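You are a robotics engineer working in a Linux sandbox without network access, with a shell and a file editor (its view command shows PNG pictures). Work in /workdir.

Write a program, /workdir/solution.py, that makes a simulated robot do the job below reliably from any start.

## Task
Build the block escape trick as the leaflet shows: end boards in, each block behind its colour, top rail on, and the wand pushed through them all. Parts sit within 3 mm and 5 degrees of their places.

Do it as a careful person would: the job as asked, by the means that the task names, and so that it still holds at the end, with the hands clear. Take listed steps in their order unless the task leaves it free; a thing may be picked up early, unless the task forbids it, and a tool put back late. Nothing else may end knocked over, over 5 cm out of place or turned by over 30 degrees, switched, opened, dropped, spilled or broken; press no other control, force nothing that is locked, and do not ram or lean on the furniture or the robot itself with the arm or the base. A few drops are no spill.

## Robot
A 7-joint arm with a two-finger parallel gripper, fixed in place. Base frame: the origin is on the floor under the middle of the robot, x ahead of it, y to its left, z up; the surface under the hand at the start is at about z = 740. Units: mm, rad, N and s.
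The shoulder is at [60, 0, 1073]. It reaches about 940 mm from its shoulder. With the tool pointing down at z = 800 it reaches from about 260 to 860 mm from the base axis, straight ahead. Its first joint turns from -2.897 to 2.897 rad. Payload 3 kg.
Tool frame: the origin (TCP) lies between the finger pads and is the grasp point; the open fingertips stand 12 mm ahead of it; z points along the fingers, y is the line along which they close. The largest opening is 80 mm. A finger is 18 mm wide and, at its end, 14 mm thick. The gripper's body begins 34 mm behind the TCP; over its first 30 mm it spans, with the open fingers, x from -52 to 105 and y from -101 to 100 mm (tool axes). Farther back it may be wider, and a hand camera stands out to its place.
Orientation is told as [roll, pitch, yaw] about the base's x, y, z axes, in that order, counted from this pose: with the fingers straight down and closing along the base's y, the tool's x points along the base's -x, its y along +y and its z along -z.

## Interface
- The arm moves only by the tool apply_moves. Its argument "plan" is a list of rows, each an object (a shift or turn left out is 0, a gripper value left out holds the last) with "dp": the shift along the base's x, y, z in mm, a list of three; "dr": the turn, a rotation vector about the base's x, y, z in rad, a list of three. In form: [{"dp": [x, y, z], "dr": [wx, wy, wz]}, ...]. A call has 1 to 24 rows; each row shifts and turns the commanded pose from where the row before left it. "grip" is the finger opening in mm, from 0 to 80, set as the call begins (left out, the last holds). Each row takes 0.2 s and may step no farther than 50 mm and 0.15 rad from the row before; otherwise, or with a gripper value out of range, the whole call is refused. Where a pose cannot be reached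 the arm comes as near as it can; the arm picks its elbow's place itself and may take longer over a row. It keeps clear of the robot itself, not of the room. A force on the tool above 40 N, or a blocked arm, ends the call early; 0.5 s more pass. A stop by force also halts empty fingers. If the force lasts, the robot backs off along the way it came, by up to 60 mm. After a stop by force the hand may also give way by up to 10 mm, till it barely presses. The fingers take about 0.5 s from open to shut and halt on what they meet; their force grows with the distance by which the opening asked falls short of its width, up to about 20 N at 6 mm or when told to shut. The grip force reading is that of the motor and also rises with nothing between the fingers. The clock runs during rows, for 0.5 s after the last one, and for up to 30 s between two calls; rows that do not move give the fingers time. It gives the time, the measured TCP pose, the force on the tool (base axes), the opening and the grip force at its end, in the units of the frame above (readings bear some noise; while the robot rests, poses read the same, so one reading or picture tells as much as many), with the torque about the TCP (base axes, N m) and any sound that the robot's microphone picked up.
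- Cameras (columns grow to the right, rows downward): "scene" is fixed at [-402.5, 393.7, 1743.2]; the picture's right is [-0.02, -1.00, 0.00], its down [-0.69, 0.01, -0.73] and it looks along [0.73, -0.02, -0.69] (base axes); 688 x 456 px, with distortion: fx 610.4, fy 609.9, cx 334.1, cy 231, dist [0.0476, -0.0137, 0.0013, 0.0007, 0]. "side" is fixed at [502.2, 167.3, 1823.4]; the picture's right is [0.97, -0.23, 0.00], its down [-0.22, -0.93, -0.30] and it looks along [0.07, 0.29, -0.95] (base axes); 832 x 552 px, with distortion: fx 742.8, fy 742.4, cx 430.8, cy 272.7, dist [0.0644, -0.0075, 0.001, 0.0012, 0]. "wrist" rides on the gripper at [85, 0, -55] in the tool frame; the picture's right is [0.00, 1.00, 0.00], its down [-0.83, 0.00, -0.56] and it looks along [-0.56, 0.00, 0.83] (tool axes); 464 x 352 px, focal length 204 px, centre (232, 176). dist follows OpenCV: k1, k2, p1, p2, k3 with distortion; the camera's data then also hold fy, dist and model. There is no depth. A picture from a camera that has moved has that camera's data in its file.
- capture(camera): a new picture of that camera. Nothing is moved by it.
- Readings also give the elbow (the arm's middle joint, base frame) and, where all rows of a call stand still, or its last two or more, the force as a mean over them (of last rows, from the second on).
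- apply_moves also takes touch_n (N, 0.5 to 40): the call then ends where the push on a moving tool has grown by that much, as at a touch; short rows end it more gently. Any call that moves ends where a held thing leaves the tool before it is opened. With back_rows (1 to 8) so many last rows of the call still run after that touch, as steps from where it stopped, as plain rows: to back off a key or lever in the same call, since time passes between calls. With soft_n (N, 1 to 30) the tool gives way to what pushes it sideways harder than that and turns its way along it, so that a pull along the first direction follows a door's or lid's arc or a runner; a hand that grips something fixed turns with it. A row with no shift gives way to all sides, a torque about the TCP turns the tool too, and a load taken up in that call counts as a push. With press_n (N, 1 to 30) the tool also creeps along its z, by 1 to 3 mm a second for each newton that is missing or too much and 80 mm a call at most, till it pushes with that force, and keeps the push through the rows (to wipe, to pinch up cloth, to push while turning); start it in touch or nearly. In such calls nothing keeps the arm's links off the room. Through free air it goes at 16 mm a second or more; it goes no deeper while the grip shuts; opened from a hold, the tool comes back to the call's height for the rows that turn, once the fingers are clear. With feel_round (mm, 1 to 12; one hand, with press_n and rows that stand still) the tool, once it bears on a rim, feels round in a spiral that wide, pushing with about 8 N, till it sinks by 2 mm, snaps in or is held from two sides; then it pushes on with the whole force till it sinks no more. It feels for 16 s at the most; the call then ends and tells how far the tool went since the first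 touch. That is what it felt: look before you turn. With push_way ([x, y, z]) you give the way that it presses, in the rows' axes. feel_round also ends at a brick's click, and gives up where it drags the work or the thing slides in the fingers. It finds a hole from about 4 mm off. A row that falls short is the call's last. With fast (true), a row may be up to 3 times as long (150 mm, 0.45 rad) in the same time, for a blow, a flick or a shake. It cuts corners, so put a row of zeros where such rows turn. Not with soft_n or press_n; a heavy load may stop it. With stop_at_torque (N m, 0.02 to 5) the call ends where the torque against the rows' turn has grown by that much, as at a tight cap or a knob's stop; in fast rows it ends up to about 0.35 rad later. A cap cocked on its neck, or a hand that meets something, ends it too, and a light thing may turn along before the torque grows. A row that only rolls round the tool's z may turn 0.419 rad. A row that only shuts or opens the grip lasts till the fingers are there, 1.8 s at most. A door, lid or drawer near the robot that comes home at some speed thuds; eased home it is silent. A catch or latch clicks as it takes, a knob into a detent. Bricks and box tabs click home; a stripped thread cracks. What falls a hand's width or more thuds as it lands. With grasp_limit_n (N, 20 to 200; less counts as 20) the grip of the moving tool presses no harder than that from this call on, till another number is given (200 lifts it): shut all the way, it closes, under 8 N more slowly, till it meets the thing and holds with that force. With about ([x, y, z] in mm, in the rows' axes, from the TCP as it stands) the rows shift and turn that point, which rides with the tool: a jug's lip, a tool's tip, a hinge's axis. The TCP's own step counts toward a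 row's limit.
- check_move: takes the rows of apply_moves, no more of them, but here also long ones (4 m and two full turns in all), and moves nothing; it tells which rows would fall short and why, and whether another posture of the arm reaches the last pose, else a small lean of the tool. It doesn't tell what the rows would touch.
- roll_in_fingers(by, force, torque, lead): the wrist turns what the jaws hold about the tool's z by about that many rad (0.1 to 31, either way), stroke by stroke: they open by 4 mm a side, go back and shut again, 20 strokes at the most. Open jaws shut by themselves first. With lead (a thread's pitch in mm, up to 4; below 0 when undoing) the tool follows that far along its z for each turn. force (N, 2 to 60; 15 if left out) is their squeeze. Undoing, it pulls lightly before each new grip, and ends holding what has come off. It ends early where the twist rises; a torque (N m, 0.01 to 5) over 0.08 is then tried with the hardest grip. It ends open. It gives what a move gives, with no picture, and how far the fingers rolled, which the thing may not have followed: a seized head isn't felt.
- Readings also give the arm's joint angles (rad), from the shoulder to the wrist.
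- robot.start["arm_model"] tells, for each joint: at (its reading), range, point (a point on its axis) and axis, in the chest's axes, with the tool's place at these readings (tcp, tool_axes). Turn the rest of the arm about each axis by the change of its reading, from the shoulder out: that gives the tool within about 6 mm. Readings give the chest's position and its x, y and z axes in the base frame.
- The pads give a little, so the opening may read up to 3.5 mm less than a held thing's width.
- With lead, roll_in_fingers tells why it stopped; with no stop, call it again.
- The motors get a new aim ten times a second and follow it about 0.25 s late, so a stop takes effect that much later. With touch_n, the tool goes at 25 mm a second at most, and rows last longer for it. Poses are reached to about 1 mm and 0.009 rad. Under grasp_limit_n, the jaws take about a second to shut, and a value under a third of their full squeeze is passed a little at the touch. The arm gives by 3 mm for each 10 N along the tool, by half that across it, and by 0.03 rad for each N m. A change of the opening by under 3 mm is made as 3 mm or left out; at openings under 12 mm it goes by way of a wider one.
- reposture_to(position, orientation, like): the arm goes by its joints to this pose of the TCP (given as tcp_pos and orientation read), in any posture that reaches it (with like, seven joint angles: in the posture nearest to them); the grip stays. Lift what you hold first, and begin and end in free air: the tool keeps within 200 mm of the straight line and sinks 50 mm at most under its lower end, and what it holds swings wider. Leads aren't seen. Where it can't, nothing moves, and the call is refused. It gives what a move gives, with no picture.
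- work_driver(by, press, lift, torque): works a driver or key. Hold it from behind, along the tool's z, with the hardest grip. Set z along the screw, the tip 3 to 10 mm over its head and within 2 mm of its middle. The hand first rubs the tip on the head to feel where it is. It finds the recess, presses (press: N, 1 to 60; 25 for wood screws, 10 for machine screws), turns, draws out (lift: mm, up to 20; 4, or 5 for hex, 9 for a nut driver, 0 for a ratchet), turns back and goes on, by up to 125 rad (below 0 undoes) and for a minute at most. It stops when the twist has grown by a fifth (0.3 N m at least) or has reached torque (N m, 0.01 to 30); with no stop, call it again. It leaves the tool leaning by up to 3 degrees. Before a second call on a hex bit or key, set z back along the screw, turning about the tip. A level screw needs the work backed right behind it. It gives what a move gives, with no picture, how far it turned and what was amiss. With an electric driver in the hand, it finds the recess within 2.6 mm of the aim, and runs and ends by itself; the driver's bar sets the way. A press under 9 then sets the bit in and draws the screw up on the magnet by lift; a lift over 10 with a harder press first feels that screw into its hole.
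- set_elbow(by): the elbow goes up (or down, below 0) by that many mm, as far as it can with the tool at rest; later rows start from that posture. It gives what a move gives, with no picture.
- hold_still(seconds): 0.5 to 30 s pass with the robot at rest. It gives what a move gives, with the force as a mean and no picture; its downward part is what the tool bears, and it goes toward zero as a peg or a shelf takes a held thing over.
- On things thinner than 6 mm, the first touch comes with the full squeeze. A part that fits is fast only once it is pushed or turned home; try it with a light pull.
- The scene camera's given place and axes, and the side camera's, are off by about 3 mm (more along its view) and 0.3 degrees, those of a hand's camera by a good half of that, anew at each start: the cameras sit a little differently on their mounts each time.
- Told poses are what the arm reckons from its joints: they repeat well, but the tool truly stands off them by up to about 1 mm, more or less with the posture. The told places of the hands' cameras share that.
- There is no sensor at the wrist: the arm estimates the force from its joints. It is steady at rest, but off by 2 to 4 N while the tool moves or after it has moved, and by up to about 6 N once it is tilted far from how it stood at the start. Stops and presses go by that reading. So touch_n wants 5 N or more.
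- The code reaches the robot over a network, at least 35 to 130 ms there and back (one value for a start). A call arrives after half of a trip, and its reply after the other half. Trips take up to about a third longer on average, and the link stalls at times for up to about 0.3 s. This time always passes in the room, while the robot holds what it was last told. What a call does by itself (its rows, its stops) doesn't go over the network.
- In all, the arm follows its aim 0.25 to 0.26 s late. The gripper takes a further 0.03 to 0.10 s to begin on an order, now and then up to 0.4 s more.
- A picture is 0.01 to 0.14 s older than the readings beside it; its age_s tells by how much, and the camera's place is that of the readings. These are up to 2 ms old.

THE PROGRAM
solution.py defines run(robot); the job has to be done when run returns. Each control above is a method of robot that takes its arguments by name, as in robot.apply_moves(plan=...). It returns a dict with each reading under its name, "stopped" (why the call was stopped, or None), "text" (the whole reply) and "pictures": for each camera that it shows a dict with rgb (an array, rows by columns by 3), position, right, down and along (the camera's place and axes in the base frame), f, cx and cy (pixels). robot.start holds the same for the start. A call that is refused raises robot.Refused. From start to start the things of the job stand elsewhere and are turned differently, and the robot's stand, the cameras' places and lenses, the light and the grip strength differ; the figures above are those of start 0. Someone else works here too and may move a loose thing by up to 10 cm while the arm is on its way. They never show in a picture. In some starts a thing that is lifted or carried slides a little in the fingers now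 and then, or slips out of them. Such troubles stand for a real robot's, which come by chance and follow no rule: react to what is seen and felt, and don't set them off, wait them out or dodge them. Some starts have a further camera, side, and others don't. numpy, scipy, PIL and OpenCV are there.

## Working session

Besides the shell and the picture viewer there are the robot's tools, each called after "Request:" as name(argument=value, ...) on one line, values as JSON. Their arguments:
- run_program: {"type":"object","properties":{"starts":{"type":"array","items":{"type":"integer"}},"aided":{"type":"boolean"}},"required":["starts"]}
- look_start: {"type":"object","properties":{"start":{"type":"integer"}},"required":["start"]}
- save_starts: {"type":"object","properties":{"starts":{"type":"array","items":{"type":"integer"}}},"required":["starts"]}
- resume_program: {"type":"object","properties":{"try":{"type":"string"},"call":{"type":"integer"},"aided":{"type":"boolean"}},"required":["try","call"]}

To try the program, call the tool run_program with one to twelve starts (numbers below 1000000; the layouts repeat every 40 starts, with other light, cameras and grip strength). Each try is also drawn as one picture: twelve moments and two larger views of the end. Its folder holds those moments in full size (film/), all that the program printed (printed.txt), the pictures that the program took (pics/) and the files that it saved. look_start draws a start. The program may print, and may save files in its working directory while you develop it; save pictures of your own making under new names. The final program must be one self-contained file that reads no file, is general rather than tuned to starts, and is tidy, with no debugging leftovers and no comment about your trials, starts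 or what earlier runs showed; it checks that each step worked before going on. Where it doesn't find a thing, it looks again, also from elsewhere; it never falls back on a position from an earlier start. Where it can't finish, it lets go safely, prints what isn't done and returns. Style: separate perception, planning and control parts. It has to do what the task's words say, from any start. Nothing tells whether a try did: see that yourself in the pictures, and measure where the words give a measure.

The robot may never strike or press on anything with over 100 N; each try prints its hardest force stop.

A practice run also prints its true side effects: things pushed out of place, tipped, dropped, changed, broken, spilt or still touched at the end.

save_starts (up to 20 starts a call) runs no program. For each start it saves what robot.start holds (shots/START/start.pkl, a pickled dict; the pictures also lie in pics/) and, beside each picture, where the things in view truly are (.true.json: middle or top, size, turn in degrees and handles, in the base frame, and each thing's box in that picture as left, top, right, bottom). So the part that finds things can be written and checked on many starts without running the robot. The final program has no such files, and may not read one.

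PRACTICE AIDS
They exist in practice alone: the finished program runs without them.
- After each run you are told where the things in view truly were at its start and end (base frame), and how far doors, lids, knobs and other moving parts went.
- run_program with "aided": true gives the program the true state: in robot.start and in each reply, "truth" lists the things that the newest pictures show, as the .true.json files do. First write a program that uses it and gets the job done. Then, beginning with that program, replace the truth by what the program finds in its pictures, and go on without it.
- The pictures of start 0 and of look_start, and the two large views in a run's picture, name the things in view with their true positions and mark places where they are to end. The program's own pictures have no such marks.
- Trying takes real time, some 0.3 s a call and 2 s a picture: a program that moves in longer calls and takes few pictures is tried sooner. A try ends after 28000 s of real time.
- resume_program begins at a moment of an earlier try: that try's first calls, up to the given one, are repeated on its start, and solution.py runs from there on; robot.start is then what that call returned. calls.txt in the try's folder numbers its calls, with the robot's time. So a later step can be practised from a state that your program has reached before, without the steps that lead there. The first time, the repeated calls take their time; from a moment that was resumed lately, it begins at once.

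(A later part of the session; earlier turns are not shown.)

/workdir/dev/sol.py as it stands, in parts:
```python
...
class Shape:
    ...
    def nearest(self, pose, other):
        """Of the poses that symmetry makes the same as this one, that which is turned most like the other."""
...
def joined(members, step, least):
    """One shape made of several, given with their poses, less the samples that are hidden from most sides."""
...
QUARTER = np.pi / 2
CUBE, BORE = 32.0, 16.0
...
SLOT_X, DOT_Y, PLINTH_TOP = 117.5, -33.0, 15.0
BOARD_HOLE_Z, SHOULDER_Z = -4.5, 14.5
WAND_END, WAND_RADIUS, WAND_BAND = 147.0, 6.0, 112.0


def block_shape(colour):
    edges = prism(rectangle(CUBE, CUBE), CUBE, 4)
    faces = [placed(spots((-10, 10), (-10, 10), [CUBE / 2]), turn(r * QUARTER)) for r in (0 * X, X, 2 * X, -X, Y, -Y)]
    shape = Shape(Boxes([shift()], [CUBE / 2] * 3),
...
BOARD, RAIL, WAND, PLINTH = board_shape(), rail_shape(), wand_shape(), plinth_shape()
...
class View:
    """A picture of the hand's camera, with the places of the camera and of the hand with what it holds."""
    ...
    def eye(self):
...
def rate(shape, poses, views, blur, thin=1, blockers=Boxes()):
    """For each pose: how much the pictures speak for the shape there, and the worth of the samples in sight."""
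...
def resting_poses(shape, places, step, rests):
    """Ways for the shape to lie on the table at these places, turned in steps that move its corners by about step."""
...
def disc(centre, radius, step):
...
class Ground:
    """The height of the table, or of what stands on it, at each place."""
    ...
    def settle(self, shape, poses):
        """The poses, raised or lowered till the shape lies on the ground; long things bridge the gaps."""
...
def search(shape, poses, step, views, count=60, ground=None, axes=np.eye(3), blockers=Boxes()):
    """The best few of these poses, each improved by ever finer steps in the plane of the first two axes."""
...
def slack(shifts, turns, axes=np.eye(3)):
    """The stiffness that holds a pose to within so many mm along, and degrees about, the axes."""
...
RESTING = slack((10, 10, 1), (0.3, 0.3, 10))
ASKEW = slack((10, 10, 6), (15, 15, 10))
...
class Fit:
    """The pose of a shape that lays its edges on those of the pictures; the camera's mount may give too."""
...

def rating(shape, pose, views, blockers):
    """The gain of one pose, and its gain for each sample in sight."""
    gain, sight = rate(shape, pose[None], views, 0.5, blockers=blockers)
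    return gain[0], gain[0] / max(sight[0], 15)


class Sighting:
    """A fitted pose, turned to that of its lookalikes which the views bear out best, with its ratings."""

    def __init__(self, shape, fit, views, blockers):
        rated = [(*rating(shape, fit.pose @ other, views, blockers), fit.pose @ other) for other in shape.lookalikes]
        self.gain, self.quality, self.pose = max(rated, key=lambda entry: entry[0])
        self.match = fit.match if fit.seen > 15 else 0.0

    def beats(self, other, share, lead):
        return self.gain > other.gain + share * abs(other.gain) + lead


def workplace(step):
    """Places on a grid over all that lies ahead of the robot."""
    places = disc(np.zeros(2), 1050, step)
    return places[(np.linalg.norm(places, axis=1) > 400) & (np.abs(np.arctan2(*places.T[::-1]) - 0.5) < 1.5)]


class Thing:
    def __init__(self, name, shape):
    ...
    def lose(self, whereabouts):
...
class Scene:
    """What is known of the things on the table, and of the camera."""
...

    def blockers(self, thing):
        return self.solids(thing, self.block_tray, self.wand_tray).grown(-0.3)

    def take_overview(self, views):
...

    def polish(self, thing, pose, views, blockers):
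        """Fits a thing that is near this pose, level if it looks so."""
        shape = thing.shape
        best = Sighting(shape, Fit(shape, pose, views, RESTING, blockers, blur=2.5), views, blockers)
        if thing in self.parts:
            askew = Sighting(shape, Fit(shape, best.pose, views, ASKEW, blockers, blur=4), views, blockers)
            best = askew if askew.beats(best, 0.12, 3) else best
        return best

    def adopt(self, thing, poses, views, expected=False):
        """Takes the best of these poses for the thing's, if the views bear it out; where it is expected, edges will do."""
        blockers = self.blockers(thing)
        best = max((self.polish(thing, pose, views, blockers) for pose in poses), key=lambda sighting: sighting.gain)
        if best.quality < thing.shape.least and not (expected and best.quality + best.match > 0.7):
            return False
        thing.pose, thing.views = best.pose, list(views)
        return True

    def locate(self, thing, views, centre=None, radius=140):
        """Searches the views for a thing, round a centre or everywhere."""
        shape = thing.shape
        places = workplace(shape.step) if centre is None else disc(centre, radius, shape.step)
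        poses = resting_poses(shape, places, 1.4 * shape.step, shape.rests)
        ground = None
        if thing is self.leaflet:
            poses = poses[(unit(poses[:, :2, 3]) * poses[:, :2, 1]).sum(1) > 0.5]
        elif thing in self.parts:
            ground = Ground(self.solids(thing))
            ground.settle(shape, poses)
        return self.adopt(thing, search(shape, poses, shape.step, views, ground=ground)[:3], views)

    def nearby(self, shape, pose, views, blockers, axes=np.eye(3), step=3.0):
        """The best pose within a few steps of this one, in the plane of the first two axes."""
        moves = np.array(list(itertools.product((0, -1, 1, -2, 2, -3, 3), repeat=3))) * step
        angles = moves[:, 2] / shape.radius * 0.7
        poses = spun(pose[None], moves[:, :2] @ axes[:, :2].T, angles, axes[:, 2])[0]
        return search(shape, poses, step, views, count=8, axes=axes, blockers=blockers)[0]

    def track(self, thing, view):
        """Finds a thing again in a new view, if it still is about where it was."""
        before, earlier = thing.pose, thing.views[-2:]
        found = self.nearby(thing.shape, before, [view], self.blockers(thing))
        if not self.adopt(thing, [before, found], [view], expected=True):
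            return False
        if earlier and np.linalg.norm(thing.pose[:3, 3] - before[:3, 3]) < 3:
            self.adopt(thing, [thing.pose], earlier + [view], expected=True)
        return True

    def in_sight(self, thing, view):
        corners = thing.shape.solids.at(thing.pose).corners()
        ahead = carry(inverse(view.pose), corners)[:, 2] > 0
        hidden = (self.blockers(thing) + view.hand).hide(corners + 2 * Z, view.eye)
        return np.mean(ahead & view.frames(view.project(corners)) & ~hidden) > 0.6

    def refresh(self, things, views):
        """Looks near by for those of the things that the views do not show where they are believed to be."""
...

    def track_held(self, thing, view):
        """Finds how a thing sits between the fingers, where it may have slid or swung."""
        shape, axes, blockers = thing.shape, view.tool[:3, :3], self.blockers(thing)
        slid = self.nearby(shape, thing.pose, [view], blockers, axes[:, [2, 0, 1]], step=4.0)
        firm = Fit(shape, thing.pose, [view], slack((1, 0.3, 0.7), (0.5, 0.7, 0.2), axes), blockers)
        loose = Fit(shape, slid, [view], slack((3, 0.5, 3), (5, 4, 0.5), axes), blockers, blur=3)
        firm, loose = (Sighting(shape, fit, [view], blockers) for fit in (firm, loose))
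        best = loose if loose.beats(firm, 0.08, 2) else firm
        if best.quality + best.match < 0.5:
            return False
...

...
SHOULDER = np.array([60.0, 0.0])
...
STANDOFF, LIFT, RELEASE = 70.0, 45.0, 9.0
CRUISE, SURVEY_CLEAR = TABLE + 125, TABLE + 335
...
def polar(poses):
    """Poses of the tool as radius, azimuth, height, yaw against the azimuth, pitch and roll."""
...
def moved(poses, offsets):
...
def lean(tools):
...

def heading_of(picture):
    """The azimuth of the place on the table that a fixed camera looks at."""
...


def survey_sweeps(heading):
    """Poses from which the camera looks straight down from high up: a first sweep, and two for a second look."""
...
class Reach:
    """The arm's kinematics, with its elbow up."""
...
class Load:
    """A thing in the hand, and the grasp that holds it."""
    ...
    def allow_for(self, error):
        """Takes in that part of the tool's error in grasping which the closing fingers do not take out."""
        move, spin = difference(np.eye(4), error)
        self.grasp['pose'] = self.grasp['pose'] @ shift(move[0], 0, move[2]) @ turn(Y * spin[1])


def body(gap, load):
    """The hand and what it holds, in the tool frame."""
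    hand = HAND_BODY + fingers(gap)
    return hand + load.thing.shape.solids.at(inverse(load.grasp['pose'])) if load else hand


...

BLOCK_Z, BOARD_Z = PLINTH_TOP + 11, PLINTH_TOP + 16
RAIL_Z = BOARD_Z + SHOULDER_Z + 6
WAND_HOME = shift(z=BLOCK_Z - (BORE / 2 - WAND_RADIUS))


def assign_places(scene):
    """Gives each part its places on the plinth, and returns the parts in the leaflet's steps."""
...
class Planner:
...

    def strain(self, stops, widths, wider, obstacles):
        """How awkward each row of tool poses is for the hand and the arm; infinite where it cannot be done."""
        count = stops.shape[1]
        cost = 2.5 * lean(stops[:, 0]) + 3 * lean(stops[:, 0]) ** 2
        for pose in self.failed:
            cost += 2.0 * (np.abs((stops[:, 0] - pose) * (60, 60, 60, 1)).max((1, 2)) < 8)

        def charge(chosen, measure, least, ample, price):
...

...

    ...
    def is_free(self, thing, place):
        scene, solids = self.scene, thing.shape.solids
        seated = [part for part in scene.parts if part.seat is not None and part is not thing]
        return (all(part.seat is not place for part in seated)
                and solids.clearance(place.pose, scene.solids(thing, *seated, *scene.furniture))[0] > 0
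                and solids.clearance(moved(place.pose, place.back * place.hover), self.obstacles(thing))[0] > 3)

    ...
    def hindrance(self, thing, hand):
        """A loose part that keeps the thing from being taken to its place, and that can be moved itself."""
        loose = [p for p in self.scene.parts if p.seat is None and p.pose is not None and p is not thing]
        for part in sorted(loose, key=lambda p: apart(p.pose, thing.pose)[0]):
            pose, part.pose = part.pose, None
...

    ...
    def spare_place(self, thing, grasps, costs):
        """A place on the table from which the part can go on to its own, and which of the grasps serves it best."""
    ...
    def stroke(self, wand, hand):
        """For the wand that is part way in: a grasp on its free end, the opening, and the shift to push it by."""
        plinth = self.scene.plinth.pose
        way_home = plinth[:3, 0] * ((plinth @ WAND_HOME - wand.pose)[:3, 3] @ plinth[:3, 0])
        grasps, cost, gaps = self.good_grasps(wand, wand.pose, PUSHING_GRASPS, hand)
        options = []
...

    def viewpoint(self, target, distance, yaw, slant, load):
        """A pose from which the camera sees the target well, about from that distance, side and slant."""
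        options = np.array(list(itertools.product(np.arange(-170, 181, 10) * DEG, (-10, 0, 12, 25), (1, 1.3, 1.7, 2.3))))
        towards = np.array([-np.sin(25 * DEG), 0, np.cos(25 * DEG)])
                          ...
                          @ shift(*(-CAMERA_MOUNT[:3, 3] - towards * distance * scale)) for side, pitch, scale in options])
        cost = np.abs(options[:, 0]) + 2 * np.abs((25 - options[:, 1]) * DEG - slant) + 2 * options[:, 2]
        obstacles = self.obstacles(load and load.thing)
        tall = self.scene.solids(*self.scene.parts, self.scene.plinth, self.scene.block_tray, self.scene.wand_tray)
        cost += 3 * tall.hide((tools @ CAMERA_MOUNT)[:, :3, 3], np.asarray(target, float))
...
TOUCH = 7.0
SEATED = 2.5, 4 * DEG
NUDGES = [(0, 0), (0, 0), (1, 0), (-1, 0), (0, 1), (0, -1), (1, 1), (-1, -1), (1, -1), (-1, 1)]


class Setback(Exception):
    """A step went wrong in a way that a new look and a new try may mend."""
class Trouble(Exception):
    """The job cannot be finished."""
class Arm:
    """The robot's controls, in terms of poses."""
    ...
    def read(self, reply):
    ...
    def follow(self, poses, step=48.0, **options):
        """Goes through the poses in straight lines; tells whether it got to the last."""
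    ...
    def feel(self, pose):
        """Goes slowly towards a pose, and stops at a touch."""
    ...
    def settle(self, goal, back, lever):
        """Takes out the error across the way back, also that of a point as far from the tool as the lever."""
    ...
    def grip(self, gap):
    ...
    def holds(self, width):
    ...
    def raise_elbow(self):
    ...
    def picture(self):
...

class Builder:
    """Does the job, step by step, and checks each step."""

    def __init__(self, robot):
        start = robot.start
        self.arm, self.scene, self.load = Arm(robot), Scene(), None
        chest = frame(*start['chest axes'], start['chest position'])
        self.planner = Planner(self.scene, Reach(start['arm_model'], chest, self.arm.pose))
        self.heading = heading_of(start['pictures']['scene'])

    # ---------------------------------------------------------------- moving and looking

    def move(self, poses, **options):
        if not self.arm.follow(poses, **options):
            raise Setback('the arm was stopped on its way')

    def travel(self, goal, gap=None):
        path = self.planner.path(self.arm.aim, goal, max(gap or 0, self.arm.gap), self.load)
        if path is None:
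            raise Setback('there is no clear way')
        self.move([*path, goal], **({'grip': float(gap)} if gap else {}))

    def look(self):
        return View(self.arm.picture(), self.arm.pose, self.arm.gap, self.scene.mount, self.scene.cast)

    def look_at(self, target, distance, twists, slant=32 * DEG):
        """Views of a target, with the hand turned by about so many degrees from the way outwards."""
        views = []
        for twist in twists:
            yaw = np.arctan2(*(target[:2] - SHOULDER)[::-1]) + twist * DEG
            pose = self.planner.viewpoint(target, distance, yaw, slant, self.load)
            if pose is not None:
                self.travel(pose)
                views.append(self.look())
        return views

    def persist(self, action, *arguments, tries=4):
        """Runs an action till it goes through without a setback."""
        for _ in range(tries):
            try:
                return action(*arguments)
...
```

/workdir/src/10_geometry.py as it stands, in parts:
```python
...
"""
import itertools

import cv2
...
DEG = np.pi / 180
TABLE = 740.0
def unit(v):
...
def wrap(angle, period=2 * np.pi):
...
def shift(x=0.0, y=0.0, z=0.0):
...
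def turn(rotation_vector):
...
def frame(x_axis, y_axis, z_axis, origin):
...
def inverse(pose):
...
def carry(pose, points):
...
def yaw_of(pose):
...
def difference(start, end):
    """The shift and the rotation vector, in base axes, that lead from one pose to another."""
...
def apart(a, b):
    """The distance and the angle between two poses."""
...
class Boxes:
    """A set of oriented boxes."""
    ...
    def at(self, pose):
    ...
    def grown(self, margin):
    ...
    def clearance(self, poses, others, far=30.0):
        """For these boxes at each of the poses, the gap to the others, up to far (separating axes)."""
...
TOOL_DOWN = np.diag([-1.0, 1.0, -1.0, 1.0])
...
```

```bash
cd /workdir; python3 - <<'E'
def sub(f,a,b):
    s=open(f).read(); assert s.count(a)==1,(f,a,s.count(a)); open(f,'w').write(s.replace(a,b))
def between(f,a,b,new):
    s=open(f).read(); i=s.index(a); j=s.index(b,i) if b else len(s); open(f,'w').write(s[:i]+new+s[j:])
sh='src/15_shapes.py'; sc='src/25_scene.py'; pl='src/30_planning.py'; c='src/40_control.py'
sub(pl,'''BLOCK_Z, BOARD_Z = PLINTH_TOP + 11, PLINTH_TOP + 16
RAIL_Z = BOARD_Z + SHOULDER_Z + 6
WAND_HOME = shift(z=BLOCK_Z - (BORE / 2 - WAND_RADIUS))


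''','')
sub(sh,'''WAND_END, WAND_RADIUS, WAND_BAND = 147.0, 6.0, 112.0
''','''WAND_END, WAND_RADIUS, WAND_BAND = 147.0, 6.0, 112.0

# How high the parts sit in the plinth's frame.
BLOCK_Z, BOARD_Z = PLINTH_TOP + 11, PLINTH_TOP + 16
RAIL_Z, WAND_Z = BOARD_Z + SHOULDER_Z + 6.2, BLOCK_Z - 1.5
''')
between(sc,'def rating(','def workplace','''class Sighting:
    """How much the views speak for a shape at a pose: in all (gain), and for each sample in sight (quality)."""

    def __init__(self, shape, pose, views, blockers, match=0.0):
        (self.gain,), (self.sight,) = rate(shape, pose[None], views, 0.5, blockers=blockers)
        self.pose, self.match, self.quality = pose, match, self.gain / max(self.sight, 15)

    @staticmethod
    def of(shape, fit, views, blockers):
        """That of a fit or, if the views clearly bear it out better, that of one of its lookalikes."""
        match = fit.match if fit.seen > 15 else 0.0
        sightings = [Sighting(shape, fit.pose @ other, views, blockers, match) for other in shape.lookalikes]
        return max(sightings, key=lambda one: one.gain - 0.2 * one.sight + 2.0 * (one is sightings[0]))

    def beats(self, other, share, lead):
        return self.gain > other.gain + share * abs(other.gain) + lead


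''')
sub(sc,'''    def blockers(self, thing):
        return self.solids(thing, self.block_tray, self.wand_tray).grown(-0.3)
''','''    def blockers(self, *things):
        return self.solids(*things, self.block_tray, self.wand_tray).grown(-0.3)

    def seated(self):
        return [part for part in self.parts if part.seat is not None]

    def loose(self, *without):
        return [part for part in self.parts if part.seat is None and part.pose is not None and part not in without]
''')
between(sc,'    def polish(','    def nearby','''    def polish(self, thing, pose, views, blockers):
        """Fits a thing that is near this pose, level if it looks so."""
        shape = thing.shape
        best = Sighting.of(shape, Fit(shape, pose, views, RESTING, blockers, blur=2.5), views, blockers)
        if thing in self.parts:
            askew = Sighting.of(shape, Fit(shape, best.pose, views, ASKEW, blockers, blur=4), views, blockers)
            best = askew if askew.beats(best, 0.12, 3) else best
        return best

    def adopt(self, thing, poses, views, expected=False):
        """Takes the best of these poses for the thing's, if the views bear it out; where it is expected, edges will do."""
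        blockers = self.blockers(thing)
        best = max((self.polish(thing, pose, views, blockers) for pose in poses), key=lambda sighting: sighting.gain)
        if best.quality < thing.shape.least and not (expected and best.quality + best.match > 0.7):
            return False
        thing.pose, thing.views = best.pose, list(views)
        return True

    def locate(self, thing, views, centre=None, radius=140):
        """Searches the views for a thing, round a centre or everywhere, and in its places on the plinth."""
        if thing is self.plinth and self.seated():
            return self.locate_assembly(views, centre, radius)
        shape = thing.shape
        places = workplace(shape.step) if centre is None else disc(centre, radius, shape.step)
        poses = resting_poses(shape, places, 1.4 * shape.step, shape.rests)
        ground = None
        if thing is self.leaflet:
            poses = poses[(unit(poses[:, :2, 3]) * poses[:, :2, 1]).sum(1) > 0.5]
        elif thing in self.parts:
            ground = Ground(self.solids(thing))
            ground.settle(shape, poses)
        found = list(search(shape, poses, shape.step, views, ground=ground)[:3])
        if thing.places:
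            seats = map(self.in_holes, range(-264, 265, 6)) if thing is self.wand else (p.pose for p in thing.places)
            blockers = self.blockers(thing)
            found.append(max(seats, key=lambda seat: Sighting(shape, seat, views, blockers).gain))
        return self.adopt(thing, found, views)

''')
between(sc,'    def track(self','    def in_sight','''    def track(self, thing, views):
        """Finds a thing again in new views; tells whether it still is about where it was, as far as they show."""
        before, earlier, blockers = thing.pose, thing.views[-2:], self.blockers(thing)
        if not self.adopt(thing, [before, self.nearby(thing.shape, before, views, blockers)], views, expected=True):
            return Sighting(thing.shape, before, views, blockers).sight < 20
        if earlier and np.linalg.norm(thing.pose[:3, 3] - before[:3, 3]) < 3:
            self.adopt(thing, [thing.pose], earlier + views, expected=True)
        return True

''')
between(sc,'            before, earlier = thing.pose, thing.views\n            gain','    def track_held','''            shape, earlier, blockers = thing.shape, thing.views, self.blockers(thing)
            old = Sighting(shape, thing.pose, showing, blockers)
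            if old.quality < 0.8 * shape.least and self.locate(thing, views, old.pose[:3, 3], 115):
                if Sighting(shape, thing.pose, views, blockers).gain < 1.5 * max(old.gain, 0) + 12:
                    thing.pose, thing.views = old.pose, earlier

    def assembly(self):
        """The plinth and the parts that are seated in it, as one shape."""
        members = [(thing.shape, inverse(self.plinth.pose) @ thing.pose) for thing in [self.plinth] + self.seated()]
        return joined(members, PLINTH.step, least=0.18)

    def sight_assembly(self, whole, pose, views):
        return Sighting(whole, pose, views, self.blockers(self.plinth, *self.seated()) + whole.solids.at(pose).grown(-0.6))

    def locate_assembly(self, views, centre, radius):
        whole, blockers = self.assembly(), self.blockers(self.plinth, *self.seated())
        poses = resting_poses(whole, disc(centre, radius, whole.step), 1.4 * whole.step, whole.rests)
        fits = (Fit(whole, pose, views, RESTING, blockers) for pose in [self.plinth.pose, *search(whole, poses, whole.step, views)[:2]])
        best = max((self.sight_assembly(whole, fit.pose, views) for fit in fits), key=lambda sighting: sighting.gain)
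        if best.quality < whole.least or best.gain < 20:
            return False
        self.move_plinth(best.pose)
        return True

    def track_plinth(self, views):
        """Fits the plinth anew, which takes up the arm's small errors in that posture; tells whether it was seen there."""
        stiffness = slack((1, 1, 0.7), (0.1, 0.1, 0.15))
        fit = Fit(PLINTH, self.plinth.pose, views, stiffness, self.blockers(self.plinth))
        if fit.match > 0.45 and apart(fit.pose, self.plinth.pose)[0] < 2.5:
            self.move_plinth(fit.pose)
        return self.sight_assembly(self.assembly(), self.plinth.pose, views).quality > 0.26

    def move_plinth(self, pose):
        for part in self.seated():
            part.pose, part.views = pose @ inverse(self.plinth.pose) @ part.pose, []
        self.plinth.pose = pose

    def in_holes(self, offset):
        """The pose of the wand as it lies in the holes, so far off the middle."""
        return self.plinth.pose @ shift(offset, 0, WAND_Z)

    def wand_offset(self):
        return (inverse(self.plinth.pose) @ self.wand.pose)[0, 3]

    def seat_of(self, part):
        """The place that a part is in, if any; the wand has its place once its tip is in a hole."""
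        if part is self.wand:
            axis = carry(inverse(self.in_holes(0)) @ part.pose, np.outer(np.linspace(-WAND_END, WAND_END, 50), X))
            inmost = axis[np.abs(axis[:, 0]).argmin()]
            inside = abs(inmost[0]) < SLOT_X and np.hypot(*inmost[1:]) < 7 and abs(unit(axis[-1] - axis[0])[0]) > 0.98
            return part.places[0] if inside else None
        return next((p for p in part.places if np.less(part.shape.distance(part.pose, p.pose), SEATED).all()), None)

''')
sub(sc,"firm, loose = (Sighting(shape, fit, [view], blockers) for fit in (firm, loose))","firm, loose = (Sighting.of(shape, fit, [view], blockers) for fit in (firm, loose))")
sub(sc,'class Sighting:\n','SEATED = 2.5, 4 * DEG\n\n\nclass Sighting:\n')

# planning
sub(pl,'''        scene, solids = self.scene, thing.shape.solids
        seated = [part for part in scene.parts if part.seat is not None and part is not thing]
        return (all(part.seat is not place for part in seated)
                and solids.clearance(place.pose, scene.solids(thing, *seated, *scene.furniture))[0] > 0''','''        scene, solids = self.scene, thing.shape.solids
        return (all(part.seat is not place for part in scene.seated())
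                and solids.clearance(place.pose, scene.solids(thing, *scene.seated(), *scene.furniture))[0] > 0''')
sub(pl,'''        loose = [p for p in self.scene.parts if p.seat is None and p.pose is not None and p is not thing]
        for part in sorted(loose, key=lambda p: apart(p.pose, thing.pose)[0]):''','''        for part in sorted(self.scene.loose(thing), key=lambda p: apart(p.pose, thing.pose)[0]):''')
sub(pl,'''        plinth = self.scene.plinth.pose
        way_home = plinth[:3, 0] * ((plinth @ WAND_HOME - wand.pose)[:3, 3] @ plinth[:3, 0])
''','''        way_home = -self.scene.wand_offset() * self.scene.plinth.pose[:3, 0]
''')
sub(pl,'''        cost = 2.5 * lean(stops[:, 0]) + 3 * lean(stops[:, 0]) ** 2
        for pose in self.failed:
            cost += 2.0 * (np.abs((stops[:, 0] - pose) * (60, 60, 60, 1)).max((1, 2)) < 8)
''','''        cost = 2.5 * lean(stops[:, 0]) + 3 * lean(stops[:, 0]) ** 2 + 2.0 * self.failures(stops).max(1)
''')
sub(pl,'''    def strain(self''','''    def failures(self, poses):
        """How often the hand has failed to get to each of these poses."""
        return sum((np.abs((poses - pose) * (60, 60, 60, 1)).max((-1, -2)) < 8 for pose in self.failed), np.zeros(poses.shape[:-2]))

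    def strain(self''')
sub(pl,"2 * np.abs((25 - options[:, 1]) * DEG - slant) + 2 * options[:, 2]\n","2 * np.abs((25 - options[:, 1]) * DEG - slant) + 2 * options[:, 2]\n        cost += 2 * self.failures(tools)\n")
sub(pl,"(-10, 0, 12, 25), (1, 1.3, 1.7, 2.3)","(-22, -10, 0, 12, 25), (1, 1.3, 1.7, 2.3)")
sub(pl,'''def heading_of(picture):''','''def outward(point):
    """The azimuth of a point as seen from the shoulder."""
    return np.arctan2(*(point[:2] - SHOULDER)[::-1])


def heading_of(picture):''')
sub(pl,'''        self.grasp['pose'] = self.grasp['pose'] @ shift(move[0], 0, move[2]) @ turn(Y * spin[1])
''','''        self.grasp['pose'] = self.grasp['pose'] @ shift(move[0], 0, move[2]) @ turn(Y * spin[1])

    def pose(self, tool):
        return tool @ inverse(self.grasp['pose'])

    def solids(self):
        return self.thing.shape.solids.at(self.pose(np.eye(4)))
''')
sub(pl,"return hand + load.thing.shape.solids.at(inverse(load.grasp['pose'])) if load else hand","return hand + load.solids() if load else hand")

# control
sub(c,"SEATED = 2.5, 4 * DEG\n","WAND_SLACK = 1.2\n")
between(c,'class Builder:',None,'''class Builder:
    """Does the job, step by step, and checks each step."""

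    def __init__(self, robot):
        start = robot.start
        self.arm, self.scene, self.load = Arm(robot), Scene(), None
        chest = frame(*start['chest axes'], start['chest position'])
        self.planner = Planner(self.scene, Reach(start['arm_model'], chest, self.arm.pose))
        self.heading = heading_of(start['pictures']['scene'])

    # ---------------------------------------------------------------- moving and looking

    def move(self, poses, **options):
        if not self.arm.follow(poses, **options):
            if not self.has_slipped():
                self.planner.failed.append(poses[-1])
            raise Setback('the arm was stopped on its way')

    def travel(self, goal, gap=None):
        path = self.planner.path(self.arm.aim, goal, max(gap or 0, self.arm.gap), self.load)
        if path is None:
            self.planner.failed.append(goal)
            raise Setback('there is no clear way')
        self.move([*path, goal], **({'grip': float(gap)} if gap else {}))

    def look(self, held=Boxes()):
        if self.load:
            self.load.thing.pose = self.load.pose(self.arm.pose)
        return View(self.arm.picture(), self.arm.pose, self.arm.gap, self.scene.mount, self.scene.cast, held)

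    def look_at(self, target, distance, yaws, slant=32 * DEG):
        """Views of a target, with the camera facing about these ways."""
        views = []
        for yaw in yaws:
            pose = self.planner.viewpoint(target, distance, yaw, slant, self.load)
            if pose is not None:
                self.travel(pose)
                views.append(self.look(self.load.solids() if self.load else Boxes()))
        return views

    def has_slipped(self):
        return self.load is not None and not self.arm.holds(self.load.grasp['width'])

    def persist(self, action, *arguments, tries=4):
        """Runs an action till it goes through without a setback."""
        for _ in range(tries):
            try:
                return action(*arguments)
            except Setback as setback:
                reason = setback
                with contextlib.suppress(Setback):
                    self.recover()
        raise Trouble(reason)

    def recover(self):
        """Notes a load that has slipped out, and brings the hand up into the open."""
        arm = self.arm
        if self.has_slipped():
            self.load.thing.lose(self.load.pose(arm.pose)[:3, 3])
            self.load = None
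        elif self.load and self.load.thing.seat:
            self.let_go(self.load.thing.pose)
        if arm.aim[2, 3] < CRUISE - 30:
            arm.feel(moved(arm.aim, (CRUISE - 30 - arm.aim[2, 3]) * Z))
        arm.raise_elbow()

    # ---------------------------------------------------------------- finding the things

    def survey(self):
        """Looks over the table from above, and finds the large things."""
        scene = self.scene
        self.move([moved(self.arm.aim, max(SURVEY_CLEAR - self.arm.aim[2, 3], 0) * Z)])
        views = []
        for sweep in survey_sweeps(self.heading):
            for pose in sweep:
                self.travel(pose)
                views.append(self.look())
            scene.take_overview(views)
            if all([thing.pose is not None or scene.locate(thing, views) for thing in scene.furniture]):
                break
        if scene.plinth.pose is None:
            raise Trouble('the plinth was not found')

    def calibrate(self):
        """Looks at the plinth from all sides, to learn its place and how the camera sits on the hand."""
        scene = self.scene
        centre = scene.plinth.pose[:3, 3]
        views = self.look_at(centre, 170, outward(centre) + np.array([2, 1, 0, -1]) * QUARTER)
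        if not scene.calibrate(views):
            self.hunt(scene.plinth)
            raise Setback('the plinth is not where it was seen')
        for thing in scene.furniture[1:]:
            if thing.pose is not None:
                scene.adopt(thing, [thing.pose], scene.overview + views)

    def find_parts(self):
        scene = self.scene
        for tray, parts in ((scene.wand_tray, scene.parts[-2:]), (scene.block_tray, scene.parts[:-2])):
            centre = (scene.plinth if tray.pose is None else tray).pose[:3, 3]
            sides = outward(centre) + np.array([-45, 45]) * DEG
            views = scene.overview if tray is scene.wand_tray else self.look_at(centre, 230, sides)
            for part in parts:
                part.lose(centre)
                scene.locate(part, views, centre, 60 if tray is scene.wand_tray else 140)
        self.find_lost_parts()

    def find_lost_parts(self):
        for part in self.scene.parts:
            if part.pose is None:
                self.hunt(part)
                part.seat = self.scene.seat_of(part) if part.places else None

    def hunt(self, thing):
        """Looks for a thing round where it was last known to be, then farther and farther off."""
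        scene = self.scene
        last = thing.whereabouts if thing.pose is None else thing.pose[:2, 3]
        tiles = sorted(workplace(190), key=lambda tile: np.linalg.norm(tile - last))
        twist = np.clip(polar(self.arm.aim)[3] / DEG - 40, -90, 20)
        for turned, centre in [(0, last), (90, last)] + [(45, tile) for tile in tiles[:14]]:
            sides = outward(centre) + (np.array([0, 80]) + twist + turned) * DEG
            views = self.look_at(np.append(centre, TABLE + 15), 180 + thing.shape.radius, sides)
            scene.refresh([scene.block_tray, scene.wand_tray] + scene.loose(thing, self.load and self.load.thing), views)
            if views and scene.locate(thing, views, centre):
                return
        raise Trouble(f'the {thing.name} was not found')

    def sight_load(self, view):
        if self.has_slipped():
            raise Setback(f'the {self.load.thing.name} slipped out')
        if self.scene.track_held(self.load.thing, view):
            self.load.grasp['pose'] = inverse(self.load.thing.pose) @ view.tool

    def check(self, parts, views):
        """Notes which of the parts the views show in their places."""
        scene = self.scene
        for part in parts:
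            if scene.track(part, views):
                part.seat = scene.seat_of(part)
            else:
                part.lose(part.pose[:3, 3])

    def inspect(self, parts):
        """Checks the parts from both sides of the plinth."""
        plinth = self.scene.plinth
        sides = yaw_of(plinth.pose) + np.array([-1, 1]) * QUARTER
        nearest_first = sorted(sides, key=lambda side: abs(wrap(side - yaw_of(self.arm.aim @ TOOL_DOWN))))
        views = self.look_at(plinth.pose[:3, 3] + BLOCK_Z * Z, 190, nearest_first, slant=45 * DEG)
        if not self.scene.track_plinth(views):
            self.hunt(plinth)
        self.check(parts, views)

    # ---------------------------------------------------------------- taking hold

    def approach(self, thing, plan):
        """Brings the open hand in front of a grasp that was planned on a look from there; returns that plan."""
        scene = self.scene
        for looks in range(5):
            chosen = plan(thing, self.arm.aim)
            if chosen is None:
                return None
            standoff = thing.pose @ chosen[0]['pose'] @ shift(z=-STANDOFF)
            distance, angle = apart(standoff, self.arm.aim)
            if looks and distance < 20 and angle < 12 * DEG:
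                return chosen
            self.travel(standoff, chosen[1])
            view = self.look()
            if not scene.track(thing, [view]):
                thing.lose(thing.pose[:3, 3])
                raise Setback(f'the {thing.name} is not where it was')
            scene.refresh(scene.loose(thing), [view])
        raise Setback(f'the {thing.name} could not be made out well')

    def seize(self, thing, grasp, gap):
        tool = thing.pose @ grasp['pose']
        standoff = tool @ shift(z=-STANDOFF)
        self.move([standoff, tool @ shift(z=-30)], step=25.0, grip=float(gap))
        self.arm.feel(tool)
        if apart(self.arm.pose, tool)[0] < 2.5:
            self.arm.grip(0)
            if self.arm.holds(grasp['width']):
                self.load = Load(thing, grasp)
                self.load.allow_for(inverse(tool) @ self.arm.pose)
                return
            self.arm.grip(gap)
        self.planner.failed.append(tool)
        self.arm.follow([standoff], step=15.0)
        raise Setback(f'the {thing.name} could not be gripped')

    def fetch(self, thing, direct):
        """Takes up a part; tells whether there was a grasp for it."""
        chosen = self.approach(thing, lambda part, hand: self.planner.grasp(part, hand, direct))
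        if chosen:
            self.seize(thing, *chosen)
            thing.views = []
            raised = moved(self.arm.aim, LIFT * Z)
            self.move([moved(self.arm.aim, 15 * Z)], step=8.0)
            self.move([raised], step=15.0)
        return bool(chosen)

    # ---------------------------------------------------------------- setting down

    def present(self, places):
        """Brings the load in front of one of the places; returns it, and the tool's pose for letting go there."""
        scene, thing, plinth_found = self.scene, self.load.thing, False
        for looks in range(6):
            thing.pose = self.load.pose(self.arm.pose)
            chosen = self.planner.place(self.load, places)
            if chosen is None:
                return None
            place, goal = chosen
            hover = moved(goal, place.back * place.hover)
            distance, angle = apart(hover, self.arm.aim)
            if looks and distance < 15 and angle < 10 * DEG:
                return chosen
            plinth_in_doubt = place.back[2] < 0.5
            if plinth_found or not plinth_in_doubt:
                self.travel(hover)
                view = self.look()
                self.sight_load(view)
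                plinth_in_doubt = place.anchor and not scene.track_plinth([view])
            if plinth_in_doubt and not plinth_found:
                self.hunt(scene.plinth)
                plinth_found = True
        raise Setback(f'the {thing.name} does not keep still in the fingers')

    def insert(self, place, goal):
        """Guides the load into its place, and makes sure that it went all the way."""
        arm, back, thing = self.arm, place.back, self.load.thing
        across = np.cross(back, place.pose[:3, 1]), place.pose[:3, 1]
        if place.anchor:
            goal = moved(goal, (2.0 if thing.shape is WAND else 1.0) * np.dot(NUDGES[place.misses % len(NUDGES)], across))
        hover, mouth = moved(goal, back * place.hover), moved(goal, back * (place.entry + 3))
        self.move([hover])
        if arm.feel(mouth):
            if place.anchor:
                arm.settle(mouth, back, thing.shape.radius * 0.7)
            arm.feel(moved(arm.aim, -back * (place.entry + 3 + 2.5 * back[2])))
        if self.has_slipped():
            raise Setback(f'the {thing.name} slipped out')
        short = (arm.pose - goal)[:3, 3] @ back
        if short > (30 if thing.shape is WAND else 2.2 if place.anchor else 8):
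            place.misses += 1
            arm.follow([hover], step=12.0)
            raise Setback(f'the {thing.name} did not go in')

    def let_go(self, like):
        """Opens the fingers and backs off; the thing is taken to lie as it was held."""
        load, self.load = self.load, None
        load.thing.pose = load.thing.shape.nearest(load.pose(self.arm.pose), like)
        load.thing.views = []
        self.arm.grip(load.grasp['width'] + RELEASE)
        self.move([self.arm.aim @ shift(z=-back) for back in (8, 20, 40, STANDOFF)])

    def deliver(self, direct):
        """Sets the load in its place or, where that cannot be done with this grasp, on a spare place."""
        scene, thing = self.scene, self.load.thing
        chosen = self.present(thing.places) if direct else None
        if chosen is None:
            spare = self.planner.spare_place(thing, self.load.grasp[None], 0)
            chosen = spare and self.present([spare[0]])
        if chosen is None:
            raise Setback(f'there is nowhere to set the {thing.name} down')
        place = chosen[0]
        self.insert(*chosen)
        self.let_go(place.pose)
        if place.anchor:
            thing.seat, thing.pose = place, scene.in_holes(scene.wand_offset()) if thing is scene.wand else place.pose
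            views = [self.look()]
            scene.track_plinth(views)
            self.check([thing], views)
        else:
            Ground().settle(thing.shape, thing.pose[None])

    def push_wand(self):
        """Takes the wand by its free end and pushes it farther in."""
        scene, wand = self.scene, self.scene.wand
        chosen = self.approach(wand, self.planner.stroke)
        if chosen is None:
            wand.lose(wand.pose[:3, 3])
            raise Setback('there is no way to take hold of the wand')
        grasp, gap, way = chosen
        self.seize(wand, grasp, gap)
        level = WAND.nearest(scene.in_holes(scene.wand_offset()), wand.pose) @ grasp['pose']
        self.arm.feel(level)
        self.arm.feel(moved(level, way))
        self.let_go(wand.pose)
        wand.pose = scene.in_holes(scene.wand_offset())

    # ---------------------------------------------------------------- the steps of the job

    def is_done(self, part):
        return part.seat is not None and (part is not self.scene.wand or abs(self.scene.wand_offset()) < WAND_SLACK)

    def carry_on(self, thing):
        """Takes a part one move nearer to its place, or first moves a part that is in its way."""
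        if not self.load and not self.fetch(thing, direct=True):
            other = self.planner.hindrance(thing, self.arm.aim)
            if other is None or not self.fetch(other, direct=False):
                thing.lose(thing.pose[:3, 3])
                raise Setback(f'there is no way to take hold of the {thing.name}')
        self.deliver(direct=self.load.thing is thing)

    def install(self, thing):
        for _ in range(12):
            self.find_lost_parts()
            if self.is_done(thing):
                return
            if thing.seat:
                self.push_wand()
            else:
                self.carry_on(thing)
        raise Trouble(f'the {thing.name} could not be brought to its place')

    def assemble(self, steps, inspected):
        """Does the steps in their order, till a look from the sides shows the inspected parts in their places."""
        for _ in range(4):
            for step in steps:
                while waiting := [part for part in step if not self.is_done(part)]:
                    easy = (p for p in waiting if p.pose is not None and self.planner.grasp(p, self.arm.aim, indirect=False))
                    self.persist(self.install, next(easy, waiting[0]) if len(waiting) > 1 else waiting[0], tries=16)
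            self.persist(self.inspect, inspected)
            if all(map(self.is_done, inspected)):
                return
        raise Trouble('the parts do not stay in their places')

    def build(self):
        scene = self.scene
        self.persist(self.survey)
        self.persist(self.calibrate)
        self.persist(self.find_parts)
        steps = assign_places(scene)
        self.assemble(steps[:-2], scene.parts[:-2])
        self.assemble(steps, scene.parts[-4:])

    def give_up(self):
        """Sets down what the hand holds, on a spare place or else right below, and lifts the hand clear."""
        if self.load:
            with contextlib.suppress(Trouble):
                self.persist(lambda: self.load and self.deliver(direct=False), tries=2)
        with contextlib.suppress(Setback):
            if self.load:
                self.arm.feel(moved(self.arm.aim, (TABLE + 12 - self.arm.aim[2, 3]) * Z))
                self.let_go(self.load.thing.pose)
            self.recover()


def run(robot):
    builder = Builder(robot)
    try:
        builder.build()
    except Trouble as trouble:
        builder.give_up()
        missing = [part.name for part in builder.scene.parts if not builder.is_done(part)]
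        print(f'Not finished: {trouble}. Not in place: {", ".join(missing) or "none that is known"}.')
''')
sub('src/10_geometry.py','import itertools\n','import contextlib\nimport itertools\n')
E
cat > dev/hook.py <<'E'
# ---- development hook: logs calls, views and estimates against the truth
import pickle, time, traceback, json
np.set_printoptions(precision=1, suppress=True, linewidth=200)
LOG = dict(views=[], events=[], calls=[])
STATE = dict(truth={}, clock=0.0, n=0, pic=0)
NAMES = {'plinth': 'weighted plinth', 'wand': 'black wand', 'basket': 'washing basket', 'leaflet': 'block escape leaflet'}
LINES = []


def say(*a):
    LINES.append(' '.join(map(str, (f"[{STATE['clock']:.0f}s c{STATE['n']} p{STATE['pic']}]", *a))))


class Proxy:
    def __init__(self, robot):
        self.robot = robot

    def __getattr__(self, name):
        target = getattr(self.robot, name)
        if name in ('start', 'Refused'):
            return target

        def call(**k):
            r = target(**k)
            STATE['n'] += 1
            STATE['clock'] = r.get('clock', STATE['clock'])
            if name == 'capture':
                STATE['pic'] += 1
                STATE['raw'] = r['pictures']['wrist']
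                STATE['truth'] = r.get('truth') or []
            else:
                STATE['reply'] = r
                LOG['calls'].append((STATE['n'], name, k, {q: v for q, v in r.items() if q not in ('pictures', 'truth')}))
                if (r['stopped'] and 'as was asked' not in str(r['stopped'])) or 'out of reach' in r['text']:
                    say('   STOP', r['stopped'], [l[:160] for l in r['text'].split('\n') if 'reach' in l], r['tcp_pos'], r['force'], r['finger_gap'], r['joint angles'])
                heard = [l for l in r['text'].split('\n') if 'sound' in l or 'thud' in l]
                if heard:
                    say('   SOUND', heard)
            return r
        return call


def off_truth(thing):
    ts = [t for t in STATE['truth'] or [] if t['name'] == NAMES.get(thing.name, thing.name)]
    if not ts or thing.pose is None:
        return ''
    t = min(ts, key=lambda t: np.linalg.norm(np.array(t['centre']) - thing.pose[:3, 3]))
    return f"err {thing.pose[:3, 3] - t['centre']} {wrap(yaw_of(thing.pose) - t.get('yaw', 0) * DEG, np.pi) / DEG:.1f}" + (f" tilt{t['tilt']}" if t.get('tilt', 0) > 2 else '')


def rel(a, b):
    m, s = difference(np.eye(4), inverse(a) @ b)
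    return f'{m} {s / DEG}'


def wrap_method(cls, name, after=None, before=None):
    inner = getattr(cls, name)

    def outer(self, *a, **k):
        ctx = before(self, *a, **k) if before else None
        try:
            r = inner(self, *a, **k)
        except Setback as e:
            if not getattr(e, 'told', False):
                say('SETBACK in', name, ':', e, STATE.get('feel') if name in ('insert', 'seize') else ''); e.told = True
            if name == 'insert':
                event('miss', self.load and self.load.thing, place=a[0].pose, goal=a[1], misses=a[0].misses - 1, at=STATE['felt'])
            raise
        if after:
            after(self, r, ctx, *a, **k)
        return r
    setattr(cls, name, outer)


def event(kind, thing, **k):
    LOG['events'].append(dict(kind=kind, pic=STATE['pic'], call=STATE['n'], name=thing and thing.name, pose=thing and thing.pose is not None and thing.pose.copy(), **k))


def qual(sc, t, views):
    if t.pose is None:
        return ''
    s = Sighting(t.shape, t.pose, views, sc.blockers(t))
    return 'q%.0f/%.2f' % (s.gain, s.quality)


def after_look(b, v, ctx, *a):
    v.n = STATE['pic']
    LOG['views'].append(dict(n=v.n, call=STATE['n'], pic=STATE['raw'], tool=v.tool, gap=b.arm.gap, mount=b.scene.mount, cast=b.scene.cast, truth=STATE['truth'],
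                             poses=[(t.name, None if t.pose is None else t.pose.copy(), t.seat is not None) for t in b.scene.furniture + b.scene.parts],
                             load=b.load and (b.load.thing.name, b.load.grasp['pose'].copy())))


def desc(T):
    p = polar(T); return 'r%.0f tw%.0f p%.0f ro%.0f' % (p[0], p[3] / DEG, p[4] / DEG, p[5] / DEG)


def after_feel(a, r, c, pose):
    STATE['feel'] = f"felt {rel(pose, a.pose)} {STATE['reply']['force']} gap {a.gap}"; STATE['felt'] = a.pose


wrap_method(Builder, 'look', after_look)
wrap_method(Arm, 'feel', after_feel)
wrap_method(Scene, 'locate', lambda sc, r, c, t, views, *a, **k: say('locate', t.name, r, t.pose[:3, 3] if r else '', qual(sc, t, views) if r else '', off_truth(t) if r else ''))
wrap_method(Scene, 'calibrate', lambda sc, r, c, views: say('calibrate', r, rel(np.eye(4), sc.mount), off_truth(sc.plinth)))
wrap_method(Scene, 'track', lambda sc, r, c, t, v: (event('track', t), say('  track', t.name, r, rel(c, t.pose), qual(sc, t, v), off_truth(t), ('SEAT ' + rel(t.seat.pose, t.shape.nearest(t.pose, t.seat.pose))) if t.seat and t.shape is not WAND else 'OFFSET %.1f' % sc.wand_offset() if t.seat else '')), lambda sc, t, v: t.pose)
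wrap_method(Scene, 'track_held', lambda sc, r, c, t, v: (event('held', t), say('  held', t.name, r, rel(c, t.pose), qual(sc, t, [v]), off_truth(t))), lambda sc, t, v: t.pose)
wrap_method(Scene, 'track_plinth', lambda sc, r, c, v: (event('plinth', sc.plinth), say('  plinth', r, rel(c, sc.plinth.pose), 'q%.2f' % sc.sight_assembly(sc.assembly(), sc.plinth.pose, v).quality, off_truth(sc.plinth))), lambda sc, v: sc.plinth.pose)
wrap_method(Builder, 'seize', lambda b, r, c, t, g, gap: say('SEIZE', t.name, f"w{g['width']:.0f} gap{gap:.0f} at", g['pose'][:3, 3], desc(b.arm.pose), 'read', b.arm.gap, 'off', rel(g['pose'], b.load.grasp['pose'])))
wrap_method(Builder, 'insert', lambda b, r, c, place, goal: (event('in', b.load.thing, place=place.pose, goal=goal, misses=place.misses, at=b.arm.pose, spare=not place.anchor), say('INSERT', desc(goal), 'spare' if not place.anchor else 'mouth ' + STATE.get('mouth', ''), 'end', rel(place.pose, b.load.thing.shape.nearest(b.load.pose(b.arm.pose), place.pose)), STATE['reply']['stopped'] and 'touch', STATE['reply']['force'])))
wrap_method(Arm, 'settle', lambda a, r, c, goal, back, lever: STATE.update(mouth=f"{c[0]} -> {rel(goal, a.pose)} n{STATE['n'] - c[1]}"), lambda a, goal, back, lever: (rel(goal, a.pose), STATE['n']))
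wrap_method(Builder, 'hunt', None, lambda b, t: say('HUNT', t.name))
wrap_method(Builder, 'inspect', None, lambda b, t: say('INSPECT'))
wrap_method(Builder, 'push_wand', lambda b, r, c: say('PUSHED to %.1f' % b.scene.wand_offset(), STATE['feel']))
for _n in ('travel', 'move', 'approach', 'present', 'check', 'deliver', 'carry_on', 'calibrate'):
    wrap_method(Builder, _n)
_run = run


def run(robot):
    t0 = time.process_time()
    try:
        _run(Proxy(robot))
    except BaseException:
        say('CRASH', traceback.format_exc())
        raise
    finally:
        say('cpu', round(time.process_time() - t0))
        pickle.dump(LOG, open('log.pkl', 'wb'))
        open('hook.txt', 'w').write('\n'.join(LINES) + '\n')
E
./build.sh dev/hook.py; python3 -m pyflakes dev/sol.py 2>&1 | head; cd dev; python3 plantest.py 5 | tail -8
```

```text
python3.13: No module named pyflakes
  red block      w32 gap46 at[-0.  0.  6.] pick r599 tw62 p0 ro0 place r480 tw91 p0 ro0 -54 paths 15 13 t=0.3
  green block    w32 gap46 at[-0.  0.  6.] pick r677 tw109 p-0 ro0 place r482 tw95 p-0 ro0 -90 paths 15 16 t=0.3
  blue block     w32 gap46 at[-0.  0.  6.] pick r639 tw141 p0 ro0 place r499 tw74 p0 ro0 90 paths 16 15 t=0.4
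  orange block   w32 gap46 at[-0.  0.  6.] pick r653 tw149 p0 ro0 place r490 tw78 p0 ro0 54 paths 14 15 t=0.4
  purple block   w32 gap46 at[-0.  0.  6.] pick r682 tw46 p0 ro0 place r484 tw82 p0 ro0 18 paths 13 14 t=0.3
  top rail       w38 gap52 at[55.  0.  6.] pick r721 tw109 p0 ro0 place r480 tw91 p0 ro0 0 paths 14 12 t=2.4
  wand           w12 gap26 at[-60.   1.   4.] pick r644 tw101 p0 ro10 place r519 tw68 p0 ro-0 93 paths 8 24 t=10.9
     wand stroke gap26 at[147.   0.   4.] r558 tw59 p10 ro0 to 0 path 4
```

```bash
cd /workdir; cat > dev/summ.py <<'E'
import sys,glob,re
for d in sorted(glob.glob(f'/workdir/runs/{sys.argv[1]}*')):
    try: L=open(d+'/hook.txt').read().split('\n')
    except Exception: print(d,'no log'); continue
    print('==',d.split('/')[-1],L[-2], open(d+'/printed.txt').read().strip()[-200:])
    for i,l in enumerate(L):
        if re.search(r'SETBACK|STOP|CRASH|False|spare|SOUND|Error',l) or ('HUNT' in l and 'plinth' not in l): print('  ',re.sub(r' +',' ',l)[:int(sys.argv[2]) if len(sys.argv)>2 else 170])
E
```

```text
(no output)
```

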